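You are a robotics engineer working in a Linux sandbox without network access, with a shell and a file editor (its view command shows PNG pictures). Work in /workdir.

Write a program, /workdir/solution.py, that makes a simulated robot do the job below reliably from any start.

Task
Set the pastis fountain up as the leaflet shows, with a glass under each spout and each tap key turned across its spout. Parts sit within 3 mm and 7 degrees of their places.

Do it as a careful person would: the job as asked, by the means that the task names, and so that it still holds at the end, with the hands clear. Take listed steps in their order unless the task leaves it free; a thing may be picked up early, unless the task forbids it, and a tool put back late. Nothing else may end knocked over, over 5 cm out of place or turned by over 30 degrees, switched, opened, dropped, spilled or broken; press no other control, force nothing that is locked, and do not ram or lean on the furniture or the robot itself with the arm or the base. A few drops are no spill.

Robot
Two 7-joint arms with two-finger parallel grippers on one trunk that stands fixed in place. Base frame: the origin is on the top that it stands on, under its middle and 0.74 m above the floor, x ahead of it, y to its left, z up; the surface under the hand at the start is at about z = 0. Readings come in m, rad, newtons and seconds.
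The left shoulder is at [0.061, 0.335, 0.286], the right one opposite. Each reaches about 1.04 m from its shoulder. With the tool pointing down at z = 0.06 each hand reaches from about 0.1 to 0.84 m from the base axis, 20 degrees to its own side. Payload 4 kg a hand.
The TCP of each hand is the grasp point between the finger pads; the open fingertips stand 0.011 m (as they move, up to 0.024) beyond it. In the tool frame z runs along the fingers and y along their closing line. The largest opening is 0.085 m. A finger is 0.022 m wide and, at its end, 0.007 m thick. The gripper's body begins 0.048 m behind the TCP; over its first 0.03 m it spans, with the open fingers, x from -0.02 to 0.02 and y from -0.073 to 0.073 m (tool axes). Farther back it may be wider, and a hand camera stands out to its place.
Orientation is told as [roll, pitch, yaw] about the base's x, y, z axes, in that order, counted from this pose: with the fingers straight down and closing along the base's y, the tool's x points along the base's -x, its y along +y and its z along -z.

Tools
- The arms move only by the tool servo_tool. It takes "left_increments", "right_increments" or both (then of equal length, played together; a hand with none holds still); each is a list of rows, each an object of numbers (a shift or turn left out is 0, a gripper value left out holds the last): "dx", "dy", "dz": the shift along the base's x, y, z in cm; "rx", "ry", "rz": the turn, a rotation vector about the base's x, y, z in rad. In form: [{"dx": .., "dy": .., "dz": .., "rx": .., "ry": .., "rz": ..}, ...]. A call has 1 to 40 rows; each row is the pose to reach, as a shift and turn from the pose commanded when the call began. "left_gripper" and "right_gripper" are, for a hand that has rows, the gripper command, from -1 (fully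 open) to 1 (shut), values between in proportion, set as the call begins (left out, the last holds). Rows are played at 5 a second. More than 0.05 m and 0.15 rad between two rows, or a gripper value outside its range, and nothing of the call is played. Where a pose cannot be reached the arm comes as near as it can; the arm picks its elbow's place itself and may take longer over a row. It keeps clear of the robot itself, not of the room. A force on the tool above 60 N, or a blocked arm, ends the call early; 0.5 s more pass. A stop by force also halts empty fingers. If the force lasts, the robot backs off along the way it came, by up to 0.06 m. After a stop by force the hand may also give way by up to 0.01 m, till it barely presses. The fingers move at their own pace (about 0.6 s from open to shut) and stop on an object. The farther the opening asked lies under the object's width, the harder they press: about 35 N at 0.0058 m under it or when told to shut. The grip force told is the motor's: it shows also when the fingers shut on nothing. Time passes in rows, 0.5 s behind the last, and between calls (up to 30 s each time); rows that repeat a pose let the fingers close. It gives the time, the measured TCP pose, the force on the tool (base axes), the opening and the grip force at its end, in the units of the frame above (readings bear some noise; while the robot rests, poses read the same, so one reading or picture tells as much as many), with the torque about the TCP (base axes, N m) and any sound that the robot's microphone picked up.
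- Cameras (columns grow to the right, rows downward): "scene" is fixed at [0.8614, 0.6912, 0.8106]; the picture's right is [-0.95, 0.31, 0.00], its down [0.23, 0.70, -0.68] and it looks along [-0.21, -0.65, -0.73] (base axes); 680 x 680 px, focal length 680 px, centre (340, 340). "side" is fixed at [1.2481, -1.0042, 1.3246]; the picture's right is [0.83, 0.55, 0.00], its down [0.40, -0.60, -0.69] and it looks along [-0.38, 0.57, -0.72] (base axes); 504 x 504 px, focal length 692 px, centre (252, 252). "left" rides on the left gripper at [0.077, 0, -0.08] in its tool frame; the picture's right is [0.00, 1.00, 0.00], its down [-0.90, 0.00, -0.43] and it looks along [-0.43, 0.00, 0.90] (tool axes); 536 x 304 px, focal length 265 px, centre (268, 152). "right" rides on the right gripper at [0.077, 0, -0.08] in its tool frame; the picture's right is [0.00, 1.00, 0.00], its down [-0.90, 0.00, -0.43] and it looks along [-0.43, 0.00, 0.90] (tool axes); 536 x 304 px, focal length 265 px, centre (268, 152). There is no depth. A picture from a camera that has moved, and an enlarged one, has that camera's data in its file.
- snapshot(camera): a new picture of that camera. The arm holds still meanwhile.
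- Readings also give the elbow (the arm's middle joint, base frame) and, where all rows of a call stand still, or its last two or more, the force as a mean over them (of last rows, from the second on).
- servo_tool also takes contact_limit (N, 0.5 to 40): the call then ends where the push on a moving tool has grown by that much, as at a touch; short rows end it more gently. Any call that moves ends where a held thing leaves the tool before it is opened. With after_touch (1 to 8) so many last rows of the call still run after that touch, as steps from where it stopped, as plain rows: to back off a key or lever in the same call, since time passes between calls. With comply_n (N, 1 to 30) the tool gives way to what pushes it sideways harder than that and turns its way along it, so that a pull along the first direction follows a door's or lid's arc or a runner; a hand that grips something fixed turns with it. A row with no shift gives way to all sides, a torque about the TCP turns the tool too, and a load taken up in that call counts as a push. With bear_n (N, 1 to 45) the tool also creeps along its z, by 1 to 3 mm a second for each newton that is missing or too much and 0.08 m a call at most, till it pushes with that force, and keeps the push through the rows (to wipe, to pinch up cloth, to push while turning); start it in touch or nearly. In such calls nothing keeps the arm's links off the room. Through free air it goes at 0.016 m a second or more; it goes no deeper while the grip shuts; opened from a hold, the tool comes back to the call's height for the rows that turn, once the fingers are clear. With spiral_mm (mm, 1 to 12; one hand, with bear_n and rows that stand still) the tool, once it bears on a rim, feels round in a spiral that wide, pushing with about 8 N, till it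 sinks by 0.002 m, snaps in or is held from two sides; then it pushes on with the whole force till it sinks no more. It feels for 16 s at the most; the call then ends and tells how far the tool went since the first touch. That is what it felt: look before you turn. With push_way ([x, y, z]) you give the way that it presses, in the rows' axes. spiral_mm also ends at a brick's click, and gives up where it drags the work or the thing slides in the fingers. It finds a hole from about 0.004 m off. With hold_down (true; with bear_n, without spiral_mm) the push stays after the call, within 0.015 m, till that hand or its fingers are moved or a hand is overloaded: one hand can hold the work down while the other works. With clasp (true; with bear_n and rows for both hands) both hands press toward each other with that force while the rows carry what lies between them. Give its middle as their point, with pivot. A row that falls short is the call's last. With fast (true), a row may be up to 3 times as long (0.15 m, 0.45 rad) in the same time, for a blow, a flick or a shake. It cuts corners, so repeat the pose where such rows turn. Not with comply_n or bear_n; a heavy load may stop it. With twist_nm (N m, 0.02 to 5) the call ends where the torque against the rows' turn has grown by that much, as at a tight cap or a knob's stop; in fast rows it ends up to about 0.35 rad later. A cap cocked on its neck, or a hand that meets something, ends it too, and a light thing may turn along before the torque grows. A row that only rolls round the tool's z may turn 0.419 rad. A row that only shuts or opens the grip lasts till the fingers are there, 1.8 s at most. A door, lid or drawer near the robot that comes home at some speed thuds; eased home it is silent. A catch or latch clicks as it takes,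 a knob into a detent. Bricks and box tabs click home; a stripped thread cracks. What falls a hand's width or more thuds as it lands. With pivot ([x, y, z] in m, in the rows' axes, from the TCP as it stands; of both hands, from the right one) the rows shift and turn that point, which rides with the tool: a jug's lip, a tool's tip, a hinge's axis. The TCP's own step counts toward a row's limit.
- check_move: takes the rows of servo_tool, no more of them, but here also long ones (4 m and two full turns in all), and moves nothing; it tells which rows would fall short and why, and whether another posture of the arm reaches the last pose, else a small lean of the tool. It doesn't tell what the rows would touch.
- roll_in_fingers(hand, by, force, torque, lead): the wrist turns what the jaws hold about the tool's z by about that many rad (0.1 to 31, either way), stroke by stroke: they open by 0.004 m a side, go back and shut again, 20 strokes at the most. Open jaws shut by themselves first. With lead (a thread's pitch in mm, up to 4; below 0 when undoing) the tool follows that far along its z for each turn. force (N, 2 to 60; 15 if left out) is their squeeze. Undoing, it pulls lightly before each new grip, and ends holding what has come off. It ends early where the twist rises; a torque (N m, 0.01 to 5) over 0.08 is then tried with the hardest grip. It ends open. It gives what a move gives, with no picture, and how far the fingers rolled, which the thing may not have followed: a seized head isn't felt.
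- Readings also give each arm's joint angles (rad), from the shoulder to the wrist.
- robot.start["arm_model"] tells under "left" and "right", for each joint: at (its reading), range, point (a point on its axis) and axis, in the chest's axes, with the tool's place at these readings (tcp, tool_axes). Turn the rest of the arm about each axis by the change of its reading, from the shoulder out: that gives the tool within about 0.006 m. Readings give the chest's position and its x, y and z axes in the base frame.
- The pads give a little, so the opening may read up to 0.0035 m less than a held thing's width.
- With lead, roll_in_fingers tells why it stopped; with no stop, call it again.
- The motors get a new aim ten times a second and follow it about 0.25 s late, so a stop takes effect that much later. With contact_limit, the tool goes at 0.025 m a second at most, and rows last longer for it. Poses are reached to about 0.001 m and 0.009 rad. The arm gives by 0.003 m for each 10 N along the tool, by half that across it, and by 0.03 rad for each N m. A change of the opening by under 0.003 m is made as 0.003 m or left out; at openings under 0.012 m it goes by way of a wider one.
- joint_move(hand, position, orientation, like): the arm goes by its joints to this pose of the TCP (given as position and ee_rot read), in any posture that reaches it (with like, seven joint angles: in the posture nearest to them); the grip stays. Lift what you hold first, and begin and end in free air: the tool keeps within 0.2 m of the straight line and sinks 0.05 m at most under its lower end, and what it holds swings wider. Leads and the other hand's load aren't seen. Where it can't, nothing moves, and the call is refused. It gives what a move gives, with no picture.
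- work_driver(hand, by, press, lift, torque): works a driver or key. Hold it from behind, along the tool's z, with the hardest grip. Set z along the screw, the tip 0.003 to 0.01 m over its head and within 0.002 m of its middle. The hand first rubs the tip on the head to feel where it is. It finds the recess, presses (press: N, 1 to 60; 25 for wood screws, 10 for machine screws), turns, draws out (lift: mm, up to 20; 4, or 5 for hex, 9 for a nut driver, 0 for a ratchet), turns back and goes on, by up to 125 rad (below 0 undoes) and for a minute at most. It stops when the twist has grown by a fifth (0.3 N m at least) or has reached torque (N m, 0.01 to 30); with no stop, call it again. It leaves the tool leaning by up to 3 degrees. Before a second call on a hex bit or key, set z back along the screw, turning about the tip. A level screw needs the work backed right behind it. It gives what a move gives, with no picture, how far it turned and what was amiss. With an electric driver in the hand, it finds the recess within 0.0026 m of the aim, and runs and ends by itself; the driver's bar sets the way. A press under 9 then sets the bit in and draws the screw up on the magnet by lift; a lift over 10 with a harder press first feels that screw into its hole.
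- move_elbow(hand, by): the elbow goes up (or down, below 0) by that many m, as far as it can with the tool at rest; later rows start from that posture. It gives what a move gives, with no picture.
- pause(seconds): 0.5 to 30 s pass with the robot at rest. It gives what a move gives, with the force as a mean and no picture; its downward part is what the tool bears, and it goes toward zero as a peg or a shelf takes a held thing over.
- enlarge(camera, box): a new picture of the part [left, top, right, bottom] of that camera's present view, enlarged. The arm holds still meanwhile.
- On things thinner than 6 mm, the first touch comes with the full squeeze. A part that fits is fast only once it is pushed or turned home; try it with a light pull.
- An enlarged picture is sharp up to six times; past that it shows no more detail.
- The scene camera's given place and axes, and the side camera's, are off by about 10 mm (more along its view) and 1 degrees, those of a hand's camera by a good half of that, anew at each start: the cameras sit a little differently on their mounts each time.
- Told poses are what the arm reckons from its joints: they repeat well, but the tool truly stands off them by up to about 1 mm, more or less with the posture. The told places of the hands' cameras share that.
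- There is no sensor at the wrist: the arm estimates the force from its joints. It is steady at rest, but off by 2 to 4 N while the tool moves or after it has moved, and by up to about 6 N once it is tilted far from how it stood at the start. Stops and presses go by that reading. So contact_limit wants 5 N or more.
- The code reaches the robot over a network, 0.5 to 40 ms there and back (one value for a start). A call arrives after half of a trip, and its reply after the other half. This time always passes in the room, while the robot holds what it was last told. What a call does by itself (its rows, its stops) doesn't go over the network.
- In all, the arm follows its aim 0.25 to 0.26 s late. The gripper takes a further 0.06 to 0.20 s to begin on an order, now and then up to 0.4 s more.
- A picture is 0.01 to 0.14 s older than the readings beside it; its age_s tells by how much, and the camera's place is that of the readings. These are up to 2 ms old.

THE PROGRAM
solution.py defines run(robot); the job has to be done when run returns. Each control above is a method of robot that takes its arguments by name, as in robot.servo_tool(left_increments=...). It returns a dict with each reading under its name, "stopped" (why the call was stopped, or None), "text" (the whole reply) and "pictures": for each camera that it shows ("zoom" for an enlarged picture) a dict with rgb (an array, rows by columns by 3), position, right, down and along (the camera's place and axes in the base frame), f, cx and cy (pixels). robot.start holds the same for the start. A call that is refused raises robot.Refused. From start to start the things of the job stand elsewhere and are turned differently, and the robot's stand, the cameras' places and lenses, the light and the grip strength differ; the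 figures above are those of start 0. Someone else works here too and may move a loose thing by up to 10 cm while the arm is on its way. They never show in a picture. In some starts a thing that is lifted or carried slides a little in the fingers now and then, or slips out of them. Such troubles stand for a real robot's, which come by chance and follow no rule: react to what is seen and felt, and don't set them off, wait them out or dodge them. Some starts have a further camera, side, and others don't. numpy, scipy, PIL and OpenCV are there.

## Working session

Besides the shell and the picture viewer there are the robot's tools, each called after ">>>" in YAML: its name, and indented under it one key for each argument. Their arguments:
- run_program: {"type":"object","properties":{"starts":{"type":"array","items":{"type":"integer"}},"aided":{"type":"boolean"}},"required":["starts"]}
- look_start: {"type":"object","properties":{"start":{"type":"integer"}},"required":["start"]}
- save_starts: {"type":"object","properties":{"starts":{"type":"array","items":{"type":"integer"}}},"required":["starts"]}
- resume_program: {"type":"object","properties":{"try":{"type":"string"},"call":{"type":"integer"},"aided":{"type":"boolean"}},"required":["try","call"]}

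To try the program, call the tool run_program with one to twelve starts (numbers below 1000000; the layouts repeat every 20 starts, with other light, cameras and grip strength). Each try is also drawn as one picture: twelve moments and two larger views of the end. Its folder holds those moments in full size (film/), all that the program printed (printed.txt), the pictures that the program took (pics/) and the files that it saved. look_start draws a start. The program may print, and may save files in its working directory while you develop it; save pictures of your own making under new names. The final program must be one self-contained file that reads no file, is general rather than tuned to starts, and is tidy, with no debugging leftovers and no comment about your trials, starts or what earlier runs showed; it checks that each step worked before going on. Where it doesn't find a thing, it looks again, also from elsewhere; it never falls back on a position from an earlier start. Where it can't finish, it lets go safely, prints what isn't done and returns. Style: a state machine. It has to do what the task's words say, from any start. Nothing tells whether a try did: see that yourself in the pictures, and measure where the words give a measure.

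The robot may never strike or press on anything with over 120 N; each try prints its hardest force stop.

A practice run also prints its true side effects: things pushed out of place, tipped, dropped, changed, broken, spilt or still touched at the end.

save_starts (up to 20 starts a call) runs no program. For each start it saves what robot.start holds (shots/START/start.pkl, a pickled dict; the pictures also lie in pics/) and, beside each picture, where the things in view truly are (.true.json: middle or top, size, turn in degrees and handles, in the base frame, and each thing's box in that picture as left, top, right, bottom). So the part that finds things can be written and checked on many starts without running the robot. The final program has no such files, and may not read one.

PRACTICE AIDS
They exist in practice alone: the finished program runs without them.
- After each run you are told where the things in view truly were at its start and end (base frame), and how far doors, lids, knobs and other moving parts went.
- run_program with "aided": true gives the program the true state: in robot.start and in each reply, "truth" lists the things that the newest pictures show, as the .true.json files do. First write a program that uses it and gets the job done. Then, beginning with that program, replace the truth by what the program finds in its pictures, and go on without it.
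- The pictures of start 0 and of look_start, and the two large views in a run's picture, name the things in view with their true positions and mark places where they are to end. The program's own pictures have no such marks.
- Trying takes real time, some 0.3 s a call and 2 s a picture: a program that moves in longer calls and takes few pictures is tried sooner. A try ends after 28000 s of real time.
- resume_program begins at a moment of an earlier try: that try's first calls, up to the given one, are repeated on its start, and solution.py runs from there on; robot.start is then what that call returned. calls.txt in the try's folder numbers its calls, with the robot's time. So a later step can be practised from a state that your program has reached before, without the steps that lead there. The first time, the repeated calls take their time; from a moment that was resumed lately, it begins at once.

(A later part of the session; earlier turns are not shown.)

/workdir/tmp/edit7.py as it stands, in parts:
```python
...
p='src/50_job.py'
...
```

>>> run_program:
  starts: [170,171,172,173,174,175,176,177,178,179]

```text
start 170: the program ran to its end; ended at 596 s after 392 calls; force stops 0; side effects: none; picture: runs/055_start170/film.png
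truly, at the start (base frame, m): fountain foot middle [0.577, 0.036, 0.021], turned 91.0 degrees; fountain stem middle [0.698, -0.144, 0.063], turned 90.0 degrees; pastis glass middle [0.451, 0.422, 0.049], turned 94.0 degrees; pastis glass middle [0.698, -0.322, 0.049], turned 90.0 degrees; pastis glass middle [0.698, -0.232, 0.049], turned 90.0 degrees; pastis glass middle [0.541, 0.428, 0.049], turned 94.0 degrees; tap crown middle [0.555, -0.182, 0.035], turned 90.0 degrees; tap key middle [0.66, 0.441, 0.033], turned 94.0 degrees; tap key middle [0.615, -0.317, 0.033], turned 90.0 degrees; tap key middle [0.555, -0.317, 0.033], turned 90.0 degrees; tap key middle [0.635, 0.38, 0.033], turned 94.0 degrees; red seal middle [0.485, -0.307, 0.025], turned 90.0 degrees; glass globe middle [0.485, 0.289, 0.067], turned 94.0 degrees; ice strainer middle [0.599, 0.262, 0.033], turned 94.0 degrees; fountain lid middle [0.674, 0.311, 0.03], turned 94.0 degrees; pale fountain parts board middle [0.595, -0.232, 0.015], turned 90.0 degrees
truly, at the end (base frame, m): fountain foot middle [0.577, 0.036, 0.021], turned 91.0 degrees; fountain stem middle [0.577, 0.036, 0.071], turned 91.0 degrees; pastis glass middle [0.519, 0.092, 0.053], turned 94.0 degrees; pastis glass middle [0.522, -0.021, 0.053], turned 90.0 degrees; pastis glass middle [0.635, -0.019, 0.053], turned 90.0 degrees; pastis glass middle [0.632, 0.095, 0.053], turned 94.0 degrees; tap crown middle [0.577, 0.036, 0.131], turned 91.0 degrees; tap key middle [0.533, 0.077, 0.135], turned 46.0 degrees; tap key middle [0.621, -0.006, 0.135], turned 45.0 degrees; tap key middle [0.535, -0.007, 0.135], turned 137.0 degrees; tap key middle [0.618, 0.079, 0.135], turned 136.0 degrees; red seal middle [0.576, 0.037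, 0.136], turned 84.0 degrees; glass globe middle [0.577, 0.036, 0.193], turned 94.0 degrees; ice strainer middle [0.577, 0.036, 0.241], turned 94.0 degrees; fountain lid middle [0.577, 0.036, 0.271], turned 94.0 degrees; dark fountain parts board middle [0.562, 0.34, 0.015], turned 94.0 degrees
The fountain is set up.

start 171: the program ran to its end; ended at 597 s after 395 calls; force stops 0; side effects: none; picture: runs/055_start171/film.png
truly, at the start (base frame, m): fountain foot middle [0.571, 0.034, 0.021], turned 90.0 degrees; fountain stem middle [0.698, -0.144, 0.063], turned 90.0 degrees; pastis glass middle [0.484, 0.413, 0.049], turned 93.0 degrees; pastis glass middle [0.698, -0.322, 0.049], turned 90.0 degrees; pastis glass middle [0.698, -0.232, 0.049], turned 90.0 degrees; pastis glass middle [0.573, 0.419, 0.049], turned 93.0 degrees; tap crown middle [0.555, -0.182, 0.035], turned 90.0 degrees; tap key middle [0.693, 0.431, 0.033], turned 93.0 degrees; tap key middle [0.615, -0.317, 0.033], turned 90.0 degrees; tap key middle [0.555, -0.317, 0.033], turned 90.0 degrees; tap key middle [0.666, 0.369, 0.033], turned 93.0 degrees; red seal middle [0.485, -0.307, 0.025], turned 90.0 degrees; glass globe middle [0.516, 0.28, 0.067], turned 93.0 degrees; ice strainer middle [0.63, 0.252, 0.033], turned 93.0 degrees; fountain lid middle [0.706, 0.3, 0.03], turned 93.0 degrees; fountain leaflet middle [0.299, -0.153, 0.133], turned 83.0 degrees
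truly, at the end (base frame, m): fountain foot middle [0.571, 0.034, 0.021], turned 90.0 degrees; fountain stem middle [0.571, 0.034, 0.071], turned 90.0 degrees; pastis glass middle [0.515, 0.089, 0.053], turned 93.0 degrees; pastis glass middle [0.516, -0.023, 0.053], turned 90.0 degrees; pastis glass middle [0.629, -0.022, 0.053], turned 90.0 degrees; pastis glass middle [0.628, 0.091, 0.053], turned 115.0 degrees; tap crown middle [0.571, 0.034, 0.131], turned 90.0 degrees; tap key middle [0.529, 0.077, 0.135], turned 47.0 degrees; tap key middle [0.614, -0.009, 0.135], turned 45.0 degrees; tap key middle [0.529, -0.009, 0.135], turned 135.0 degrees; tap key middle [0.614, 0.076, 0.135], turned 136.0 degrees; red seal middle [0.572, 0.034, 0.136], turned 90.0 degrees; glass globe middle [0.572, 0.033, 0.193], turned 96.0 degrees; ice strainer middle [0.572, 0.033, 0.241], turned 93.0 degrees; fountain lid middle [0.572, 0.033, 0.271], turned 93.0 degrees; dark fountain parts board middle [0.594, 0.33, 0.015], turned 93.0 degrees
The fountain is set up.

start 172: the program ran to its end; ended at 608 s after 392 calls; force stops 0; side effects: none; picture: runs/055_start172/film.png
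truly, at the start (base frame, m): fountain foot middle [0.608, 0.056, 0.021], turned 93.0 degrees; fountain stem middle [0.69, -0.147, 0.063], turned 92.0 degrees; pastis glass middle [0.459, 0.413, 0.049], turned 93.0 degrees; pastis glass middle [0.696, -0.325, 0.049], turned 92.0 degrees; pastis glass middle [0.693, -0.235, 0.049], turned 92.0 degrees; pastis glass middle [0.549, 0.417, 0.049], turned 93.0 degrees; tap crown middle [0.548, -0.19, 0.035], turned 92.0 degrees; tap key middle [0.668, 0.427, 0.033], turned 93.0 degrees; tap key middle [0.613, -0.323, 0.033], turned 92.0 degrees; tap key middle [0.553, -0.325, 0.033], turned 92.0 degrees; tap key middle [0.641, 0.366, 0.033], turned 93.0 degrees; red seal middle [0.483, -0.318, 0.025], turned 92.0 degrees; glass globe middle [0.49, 0.279, 0.067], turned 93.0 degrees; ice strainer middle [0.603, 0.249, 0.033], turned 93.0 degrees; fountain lid middle [0.679, 0.297, 0.03], turned 93.0 degrees; fountain leaflet middle [0.283, -0.157, 0.133], turned 80.0 degrees
truly, at the end (base frame, m): fountain foot middle [0.608, 0.056, 0.021], turned 93.0 degrees; fountain stem middle [0.609, 0.057, 0.071], turned 93.0 degrees; pastis glass middle [0.55, 0.11, 0.053], turned 93.0 degrees; pastis glass middle [0.554, -0.003, 0.053], turned 93.0 degrees; pastis glass middle [0.668, 0.003, 0.053], turned 92.0 degrees; pastis glass middle [0.662, 0.115, 0.053], turned 115.0 degrees; tap crown middle [0.608, 0.057, 0.131], turned 93.0 degrees; tap key middle [0.563, 0.096, 0.135], turned 48.0 degrees; tap key middle [0.653, 0.017, 0.135], turned 48.0 degrees; tap key middle [0.569, 0.011, 0.135], turned 138.0 degrees; tap key middle [0.648, 0.101, 0.135], turned 139.0 degrees; red seal middle [0.609, 0.057, 0.136],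 turned 93.0 degrees; glass globe middle [0.608, 0.056, 0.193], turned 93.0 degrees; ice strainer middle [0.608, 0.056, 0.241], turned 93.0 degrees; fountain lid middle [0.608, 0.056, 0.271], turned 93.0 degrees; dark fountain parts board middle [0.568, 0.328, 0.015], turned 93.0 degrees
The fountain is set up.

start 173: the program ran to its end; ended at 665 s after 404 calls; force stops 0; side effects: none; picture: runs/055_start173/film.png
truly, at the start (base frame, m): fountain foot middle [0.575, 0.057, 0.021], turned 83.0 degrees; fountain stem middle [0.698, -0.15, 0.063], turned 87.0 degrees; pastis glass middle [0.49, 0.422, 0.049], turned 90.0 degrees; pastis glass middle [0.689, -0.328, 0.049], turned 87.0 degrees; pastis glass middle [0.693, -0.238, 0.049], turned 87.0 degrees; pastis glass middle [0.58, 0.422, 0.049], turned 90.0 degrees; tap crown middle [0.553, -0.181, 0.035], turned 87.0 degrees; tap key middle [0.7, 0.427, 0.033], turned 90.0 degrees; tap key middle [0.606, -0.319, 0.033], turned 87.0 degrees; tap key middle [0.546, -0.316, 0.033], turned 87.0 degrees; tap key middle [0.67, 0.367, 0.033], turned 90.0 degrees; red seal middle [0.477, -0.302, 0.025], turned 87.0 degrees; glass globe middle [0.515, 0.287, 0.067], turned 90.0 degrees; ice strainer middle [0.627, 0.252, 0.033], turned 90.0 degrees; fountain lid middle [0.705, 0.296, 0.03], turned 90.0 degrees; fountain leaflet middle [0.312, -0.135, 0.133], turned 85.0 degrees
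truly, at the end (base frame, m): fountain foot middle [0.575, 0.057, 0.021], turned 83.0 degrees; fountain stem middle [0.575, 0.057, 0.071], turned 83.0 degrees; pastis glass middle [0.526, 0.119, 0.053], turned 86.0 degrees; pastis glass middle [0.512, 0.008, 0.053], turned 87.0 degrees; pastis glass middle [0.624, -0.007, 0.053], turned 92.0 degrees; pastis glass middle [0.638, 0.105, 0.053], turned 113.0 degrees; tap crown middle [0.575, 0.056, 0.131], turned 83.0 degrees; tap key middle [0.538, 0.103, 0.135], turned 38.0 degrees; tap key middle [0.613, 0.009, 0.135], turned 38.0 degrees; tap key middle [0.528, 0.02, 0.135], turned 128.0 degrees; tap key middle [0.623, 0.093, 0.135], turned 128.0 degrees; red seal middle [0.576, 0.057, 0.136], turned 87.0 degrees; glass globe middle [0.575, 0.057, 0.193], turned 90.0 degrees; ice strainer middle [0.575, 0.056, 0.241], turned 93.0 degrees; fountain lid middle [0.575, 0.056, 0.271], turned 90.0 degrees; dark fountain parts board middle [0.595, 0.332, 0.015], turned 90.0 degrees
descend: the strainer is not where it was
The fountain is set up.

start 174: the program ran to its end; ended at 608 s after 395 calls; force stops 0; side effects: none; picture: runs/055_start174/film.png
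truly, at the start (base frame, m): fountain foot middle [0.601, 0.048, 0.021], turned 91.0 degrees; fountain stem middle [0.696, -0.138, 0.063], turned 91.0 degrees; pastis glass middle [0.486, 0.406, 0.049], turned 92.0 degrees; pastis glass middle [0.7, -0.316, 0.049], turned 91.0 degrees; pastis glass middle [0.698, -0.226, 0.049], turned 91.0 degrees; pastis glass middle [0.576, 0.409, 0.049], turned 92.0 degrees; tap crown middle [0.554, -0.178, 0.035], turned 91.0 degrees; tap key middle [0.695, 0.419, 0.033], turned 92.0 degrees; tap key middle [0.617, -0.312, 0.033], turned 91.0 degrees; tap key middle [0.557, -0.313, 0.033], turned 91.0 degrees; tap key middle [0.668, 0.358, 0.033], turned 92.0 degrees; red seal middle [0.487, -0.305, 0.025], turned 91.0 degrees; glass globe middle [0.516, 0.272, 0.067], turned 92.0 degrees; ice strainer middle [0.629, 0.241, 0.033], turned 92.0 degrees; fountain lid middle [0.705, 0.288, 0.03], turned 92.0 degrees; fountain leaflet middle [0.292, -0.121, 0.133], turned 81.0 degrees
truly, at the end (base frame, m): fountain foot middle [0.601, 0.048, 0.021], turned 91.0 degrees; fountain stem middle [0.601, 0.048, 0.071], turned 91.0 degrees; pastis glass middle [0.543, 0.103, 0.053], turned 92.0 degrees; pastis glass middle [0.545, -0.01, 0.053], turned 92.0 degrees; pastis glass middle [0.659, -0.006, 0.053], turned 92.0 degrees; pastis glass middle [0.656, 0.106, 0.053], turned 114.0 degrees; tap crown middle [0.601, 0.048, 0.131], turned 92.0 degrees; tap key middle [0.558, 0.089, 0.135], turned 48.0 degrees; tap key middle [0.644, 0.007, 0.135], turned 46.0 degrees; tap key middle [0.56, 0.004, 0.135], turned 136.0 degrees; tap key middle [0.642, 0.092, 0.135], turned 136.0 degrees; red seal middle [0.602, 0.049, 0.136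], turned 91.0 degrees; glass globe middle [0.601, 0.048, 0.193], turned 92.0 degrees; ice strainer middle [0.601, 0.047, 0.241], turned 92.0 degrees; fountain lid middle [0.601, 0.048, 0.271], turned 93.0 degrees; dark fountain parts board middle [0.594, 0.32, 0.015], turned 92.0 degrees
The fountain is set up.

start 175: the program ran to its end; ended at 664 s after 416 calls; force stops 0; side effects: none; picture: runs/055_start175/film.png
truly, at the start (base frame, m): fountain foot middle [0.579, 0.043, 0.021], turned 84.0 degrees; fountain stem middle [0.698, -0.144, 0.063], turned 90.0 degrees; pastis glass middle [0.47, 0.43, 0.049], turned 92.0 degrees; pastis glass middle [0.698, -0.322, 0.049], turned 90.0 degrees; pastis glass middle [0.698, -0.232, 0.049], turned 90.0 degrees; pastis glass middle [0.56, 0.433, 0.049], turned 92.0 degrees; tap crown middle [0.555, -0.182, 0.035], turned 90.0 degrees; tap key middle [0.679, 0.443, 0.033], turned 92.0 degrees; tap key middle [0.615, -0.317, 0.033], turned 90.0 degrees; tap key middle [0.555, -0.317, 0.033], turned 90.0 degrees; tap key middle [0.652, 0.382, 0.033], turned 92.0 degrees; red seal middle [0.485, -0.307, 0.025], turned 90.0 degrees; glass globe middle [0.5, 0.296, 0.067], turned 92.0 degrees; ice strainer middle [0.613, 0.265, 0.033], turned 92.0 degrees; fountain lid middle [0.689, 0.312, 0.03], turned 92.0 degrees; fountain leaflet middle [0.307, -0.164, 0.133], turned 92.0 degrees
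truly, at the end (base frame, m): fountain foot middle [0.579, 0.043, 0.021], turned 84.0 degrees; fountain stem middle [0.579, 0.043, 0.071], turned 84.0 degrees; pastis glass middle [0.529, 0.105, 0.053], turned 92.0 degrees; pastis glass middle [0.517, -0.008, 0.053], turned 90.0 degrees; pastis glass middle [0.63, -0.018, 0.053], turned 90.0 degrees; pastis glass middle [0.641, 0.094, 0.053], turned 114.0 degrees; tap crown middle [0.579, 0.043, 0.131], turned 84.0 degrees; tap key middle [0.541, 0.089, 0.135], turned 40.0 degrees; tap key middle [0.617, -0.004, 0.135], turned 39.0 degrees; tap key middle [0.532, 0.005, 0.135], turned 129.0 degrees; tap key middle [0.625, 0.081, 0.135], turned 130.0 degrees; red seal middle [0.579, 0.043, 0.136], turned 90.0 degrees; glass globe middle [0.579, 0.043, 0.193], turned 92.0 degrees; ice strainer middle [0.579, 0.044, 0.241], turned 92.0 degrees; fountain lid middle [0.58, 0.044, 0.271], turned 94.0 degrees; dark fountain parts board middle [0.578, 0.344, 0.015], turned 92.0 degrees
The fountain is set up.

start 176: the program ran to its end; ended at 662 s after 409 calls; force stops 0; side effects: none; picture: runs/055_start176/film.png
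truly, at the start (base frame, m): fountain foot middle [0.565, 0.04, 0.021], turned 87.0 degrees; fountain stem middle [0.697, -0.164, 0.063], turned 89.0 degrees; pastis glass middle [0.473, 0.424, 0.049], turned 94.0 degrees; pastis glass middle [0.693, -0.342, 0.049], turned 89.0 degrees; pastis glass middle [0.695, -0.252, 0.049], turned 89.0 degrees; pastis glass middle [0.563, 0.429, 0.049], turned 94.0 degrees; tap crown middle [0.553, -0.199, 0.035], turned 89.0 degrees; tap key middle [0.682, 0.442, 0.033], turned 94.0 degrees; tap key middle [0.61, -0.335, 0.033], turned 89.0 degrees; tap key middle [0.55, -0.334, 0.033], turned 89.0 degrees; tap key middle [0.656, 0.381, 0.033], turned 94.0 degrees; red seal middle [0.481, -0.322, 0.025], turned 89.0 degrees; glass globe middle [0.507, 0.29, 0.067], turned 94.0 degrees; ice strainer middle [0.621, 0.263, 0.033], turned 94.0 degrees; fountain lid middle [0.696, 0.312, 0.03], turned 94.0 degrees; fountain leaflet middle [0.316, -0.158, 0.133], turned 93.0 degrees
truly, at the end (base frame, m): fountain foot middle [0.565, 0.04, 0.021], turned 87.0 degrees; fountain stem middle [0.565, 0.04, 0.071], turned 87.0 degrees; pastis glass middle [0.512, 0.1, 0.053], turned 94.0 degrees; pastis glass middle [0.506, -0.013, 0.053], turned 89.0 degrees; pastis glass middle [0.619, -0.019, 0.053], turned 90.0 degrees; pastis glass middle [0.624, 0.094, 0.053], turned 115.0 degrees; tap crown middle [0.565, 0.04, 0.131], turned 87.0 degrees; tap key middle [0.524, 0.085, 0.135], turned 43.0 degrees; tap key middle [0.606, -0.004, 0.135], turned 42.0 degrees; tap key middle [0.52, 0.0, 0.135], turned 132.0 degrees; tap key middle [0.61, 0.081, 0.135], turned 133.0 degrees; red seal middle [0.565, 0.04, 0.136], turned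 89.0 degrees; glass globe middle [0.565, 0.04, 0.193], turned 93.0 degrees; ice strainer middle [0.565, 0.041, 0.241], turned 94.0 degrees; fountain lid middle [0.565, 0.041, 0.271], turned 94.0 degrees; dark fountain parts board middle [0.584, 0.341, 0.015], turned 94.0 degrees
The fountain is set up.

start 177: the program ran to its end; ended at 652 s after 407 calls; force stops 0; side effects: none; picture: runs/055_start177/film.png
truly, at the start (base frame, m): fountain foot middle [0.564, 0.032, 0.021], turned 89.0 degrees; fountain stem middle [0.697, -0.161, 0.063], turned 91.0 degrees; pastis glass middle [0.454, 0.44, 0.049], turned 90.0 degrees; pastis glass middle [0.7, -0.339, 0.049], turned 91.0 degrees; pastis glass middle [0.698, -0.249, 0.049], turned 91.0 degrees; pastis glass middle [0.544, 0.439, 0.049], turned 90.0 degrees; tap crown middle [0.555, -0.201, 0.035], turned 91.0 degrees; tap key middle [0.664, 0.443, 0.033], turned 90.0 degrees; tap key middle [0.617, -0.335, 0.033], turned 91.0 degrees; tap key middle [0.557, -0.336, 0.033], turned 91.0 degrees; tap key middle [0.633, 0.383, 0.033], turned 90.0 degrees; red seal middle [0.487, -0.327, 0.025], turned 91.0 degrees; glass globe middle [0.478, 0.304, 0.067], turned 90.0 degrees; ice strainer middle [0.59, 0.269, 0.033], turned 90.0 degrees; fountain lid middle [0.668, 0.312, 0.03], turned 90.0 degrees; fountain leaflet middle [0.311, -0.096, 0.133], turned 88.0 degrees
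truly, at the end (base frame, m): fountain foot middle [0.564, 0.032, 0.021], turned 89.0 degrees; fountain stem middle [0.564, 0.033, 0.071], turned 89.0 degrees; pastis glass middle [0.509, 0.09, 0.053], turned 89.0 degrees; pastis glass middle [0.507, -0.023, 0.053], turned 91.0 degrees; pastis glass middle [0.62, -0.025, 0.053], turned 89.0 degrees; pastis glass middle [0.622, 0.088, 0.053], turned 112.0 degrees; tap crown middle [0.564, 0.032, 0.131], turned 89.0 degrees; tap key middle [0.522, 0.076, 0.135], turned 44.0 degrees; tap key middle [0.606, -0.011, 0.135], turned 44.0 degrees; tap key middle [0.521, -0.01, 0.135], turned 134.0 degrees; tap key middle [0.607, 0.074, 0.135], turned 134.0 degrees; red seal middle [0.565, 0.032, 0.136], turned 91.0 degrees; glass globe middle [0.565, 0.032, 0.193], turned 90.0 degrees; ice strainer middle [0.565, 0.032, 0.241], turned 90.0 degrees; fountain lid middle [0.565, 0.032, 0.271], turned 90.0 degrees; dark fountain parts board middle [0.558, 0.349, 0.015], turned 90.0 degrees
descend: the glass is not where it was
The fountain is set up.

start 178: the program ran to its end; ended at 705 s after 440 calls; force stops 0; side effects: none; picture: runs/055_start178/film.png
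truly, at the start (base frame, m): fountain foot middle [0.584, 0.036, 0.021], turned 92.0 degrees; fountain stem middle [0.687, -0.15, 0.063], turned 91.0 degrees; pastis glass middle [0.491, 0.404, 0.049], turned 87.0 degrees; pastis glass middle [0.689, -0.328, 0.049], turned 91.0 degrees; pastis glass middle [0.688, -0.238, 0.049], turned 91.0 degrees; pastis glass middle [0.581, 0.4, 0.049], turned 87.0 degrees; tap crown middle [0.545, -0.19, 0.035], turned 91.0 degrees; tap key middle [0.701, 0.399, 0.033], turned 87.0 degrees; tap key middle [0.606, -0.324, 0.033], turned 91.0 degrees; tap key middle [0.546, -0.325, 0.033], turned 91.0 degrees; tap key middle [0.668, 0.341, 0.033], turned 87.0 degrees; red seal middle [0.476, -0.315, 0.025], turned 91.0 degrees; glass globe middle [0.509, 0.268, 0.067], turned 87.0 degrees; ice strainer middle [0.62, 0.228, 0.033], turned 87.0 degrees; fountain lid middle [0.7, 0.268, 0.03], turned 87.0 degrees; pale fountain parts board middle [0.585, -0.239, 0.015], turned 91.0 degrees
truly, at the end (base frame, m): fountain foot middle [0.584, 0.036, 0.021], turned 92.0 degrees; fountain stem middle [0.584, 0.036, 0.071], turned 91.0 degrees; pastis glass middle [0.526, 0.091, 0.053], turned 87.0 degrees; pastis glass middle [0.529, -0.023, 0.053], turned 91.0 degrees; pastis glass middle [0.643, -0.019, 0.053], turned 90.0 degrees; pastis glass middle [0.64, 0.094, 0.053], turned 84.0 degrees; tap crown middle [0.585, 0.036, 0.131], turned 91.0 degrees; tap key middle [0.541, 0.077, 0.135], turned 46.0 degrees; tap key middle [0.628, -0.005, 0.135], turned 47.0 degrees; tap key middle [0.543, -0.008, 0.135], turned 136.0 degrees; tap key middle [0.627, 0.079, 0.135], turned 136.0 degrees; red seal middle [0.584, 0.036,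 0.136], turned 91.0 degrees; glass globe middle [0.584, 0.036, 0.193], turned 87.0 degrees; ice strainer middle [0.584, 0.036, 0.241], turned 87.0 degrees; fountain lid middle [0.584, 0.037, 0.271], turned 87.0 degrees; dark fountain parts board middle [0.591, 0.309, 0.015], turned 87.0 degrees
descend: the glass is not where it was
line_up: the tap key slid in the fingers
The fountain is set up.

start 179: the program ran to its end; ended at 624 s after 403 calls; force stops 0; side effects: none; picture: runs/055_start179/film.png
truly, at the start (base frame, m): fountain foot middle [0.579, 0.055, 0.021], turned 86.0 degrees; fountain stem middle [0.698, -0.144, 0.063], turned 90.0 degrees; pastis glass middle [0.451, 0.433, 0.049], turned 89.0 degrees; pastis glass middle [0.698, -0.322, 0.049], turned 90.0 degrees; pastis glass middle [0.698, -0.232, 0.049], turned 90.0 degrees; pastis glass middle [0.541, 0.432, 0.049], turned 89.0 degrees; tap crown middle [0.555, -0.182, 0.035], turned 90.0 degrees; tap key middle [0.661, 0.436, 0.033], turned 89.0 degrees; tap key middle [0.615, -0.317, 0.033], turned 90.0 degrees; tap key middle [0.555, -0.317, 0.033], turned 90.0 degrees; tap key middle [0.63, 0.376, 0.033], turned 89.0 degrees; red seal middle [0.485, -0.307, 0.025], turned 90.0 degrees; glass globe middle [0.474, 0.298, 0.067], turned 89.0 degrees; ice strainer middle [0.586, 0.262, 0.033], turned 89.0 degrees; fountain lid middle [0.665, 0.305, 0.03], turned 89.0 degrees; pale fountain parts board middle [0.595, -0.232, 0.015], turned 90.0 degrees
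truly, at the end (base frame, m): fountain foot middle [0.579, 0.055, 0.021], turned 86.0 degrees; fountain stem middle [0.579, 0.055, 0.071], turned 86.0 degrees; pastis glass middle [0.527, 0.114, 0.053], turned 89.0 degrees; pastis glass middle [0.519, 0.002, 0.053], turned 90.0 degrees; pastis glass middle [0.632, -0.006, 0.053], turned 90.0 degrees; pastis glass middle [0.639, 0.106, 0.053], turned 112.0 degrees; tap crown middle [0.579, 0.054, 0.131], turned 86.0 degrees; tap key middle [0.539, 0.1, 0.135], turned 42.0 degrees; tap key middle [0.618, 0.009, 0.135], turned 41.0 degrees; tap key middle [0.534, 0.014, 0.135], turned 131.0 degrees; tap key middle [0.624, 0.094, 0.135], turned 132.0 degrees; red seal middle [0.579, 0.055, 0.136], turned 90.0 degrees; glass globe middle [0.579, 0.055, 0.193], turned 90.0 degrees; ice strainer middle [0.579, 0.054, 0.241], turned 90.0 degrees; fountain lid middle [0.58, 0.053, 0.271], turned 90.0 degrees; dark fountain parts board middle [0.555, 0.342, 0.015], turned 89.0 degrees
The fountain is set up.
```

```bash
cd /workdir && ls runs/055_start170 && cmp solution.py tmp/final_v5.py && echo same && cat > tmp/ends55.py <<'E'
import numpy as np
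E={
170:([.577,.036,91],[(.577,.036),(.577,.036),(.576,.037),(.577,.036),(.577,.036),(.577,.036)],[(.519,.092),(.522,-.021),(.635,-.019),(.632,.095)],[(.533,.077,46),(.621,-.006,45),(.535,-.007,137),(.618,.079,136)]),
171:([.571,.034,90],[(.571,.034),(.571,.034),(.572,.034),(.572,.033),(.572,.033),(.572,.033)],[(.515,.089),(.516,-.023),(.629,-.022),(.628,.091)],[(.529,.077,47),(.614,-.009,45),(.529,-.009,135),(.614,.076,136)]),
172:([.608,.056,93],[(.609,.057),(.608,.057),(.609,.057),(.608,.056),(.608,.056),(.608,.056)],[(.55,.11),(.554,-.003),(.668,.003),(.662,.115)],[(.563,.096,48),(.653,.017,48),(.569,.011,138),(.648,.101,139)]),
173:([.575,.057,83],[(.575,.057),(.575,.056),(.576,.057),(.575,.057),(.575,.056),(.575,.056)],[(.526,.119),(.512,.008),(.624,-.007),(.638,.105)],[(.538,.103,38),(.613,.009,38),(.528,.02,128),(.623,.093,128)]),
174:([.601,.048,91],[(.601,.048),(.601,.048),(.602,.049),(.601,.048),(.601,.047),(.601,.048)],[(.543,.103),(.545,-.01),(.659,-.006),(.656,.106)],[(.558,.089,48),(.644,.007,46),(.56,.004,136),(.642,.092,136)]),
175:([.579,.043,84],[(.579,.043),(.579,.043),(.579,.043),(.579,.043),(.579,.044),(.58,.044)],[(.529,.105),(.517,-.008),(.63,-.018),(.641,.094)],[(.541,.089,40),(.617,-.004,39),(.532,.005,129),(.625,.081,130)]),
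176:([.565,.04,87],[(.565,.04),(.565,.04),(.565,.04),(.565,.04),(.565,.041),(.565,.041)],[(.512,.1),(.506,-.013),(.619,-.019),(.624,.094)],[(.524,.085,43),(.606,-.004,42),(.52,0,132),(.61,.081,133)]),
177:([.564,.032,89],[(.564,.033),(.564,.032),(.565,.032),(.565,.032),(.565,.032),(.565,.032)],[(.509,.09),(.507,-.023),(.62,-.025),(.622,.088)],[(.522,.076,44),(.606,-.011,44),(.521,-.01,134),(.607,.074,134)]),
178:([.584,.036,92],[(.584,.036),(.585,.036),(.584,.036),(.584,.036),(.584,.036),(.584,.037)],[(.526,.091),(.529,-.023),(.643,-.019),(.64,.094)],[(.541,.077,46),(.628,-.005,47),(.543,-.008,136),(.627,.079,136)]),
179:([.579,.055,86],[(.579,.055),(.579,.054),(.579,.055),(.579,.055),(.579,.054),(.58,.053)],[(.527,.114),(.519,.002),(.632,-.006),(.639,.106)],[(.539,.1,42),(.618,.009,41),(.534,.014,131),(.624,.094,132)]),
}
for s,(f,c,g,k) in E.items():
    o=np.array(f[:2]); a=np.radians(f[2]+45+90*np.arange(4)); d=np.c_[np.cos(a),np.sin(a)]
    ec=max(np.linalg.norm(np.array(p)-o) for p in c)
    eg=max(np.linalg.norm(o+.08*d-p,axis=1).min() for p in g)
    ek=max(np.linalg.norm(o+.06*d-p[:2],axis=1).min() for p in k)
    ea=max(abs((p[2]-np.degrees(a[np.linalg.norm(o+.06*d-p[:2],axis=1).argmin()]))%180-90) for p in k)
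    print(s,"column %.1f glass %.1f key %.1f mm, key off square %.0f deg"%(ec*1e3,eg*1e3,ek*1e3,ea))
E
python3 tmp/ends55.py; for s in 173 177 178; do echo == $s; cat runs/055_start$s/printed.txt; done; grep -il "stop" runs/055_start*/calls.txt
```

```text
calls.txt
film
film.png
pics
printed.txt
solution.py
same
170 column 1.4 glass 1.6 key 1.1 mm, key off square 1 deg
171 column 1.4 glass 1.7 key 0.8 mm, key off square 2 deg
172 column 1.4 glass 1.5 key 1.2 mm, key off square 1 deg
173 column 1.0 glass 1.3 key 1.3 mm, key off square 0 deg
174 column 1.4 glass 1.6 key 1.1 mm, key off square 2 deg
175 column 1.4 glass 1.3 key 0.7 mm, key off square 1 deg
176 column 1.0 glass 0.8 key 1.0 mm, key off square 1 deg
177 column 1.0 glass 0.8 key 0.9 mm, key off square 0 deg
178 column 1.0 glass 1.5 key 2.3 mm, key off square 1 deg
179 column 2.2 glass 1.5 key 1.7 mm, key off square 1 deg
== 173
descend: the strainer is not where it was
The fountain is set up.
== 177
descend: the glass is not where it was
The fountain is set up.
== 178
descend: the glass is not where it was
line_up: the tap key slid in the fingers
The fountain is set up.
```

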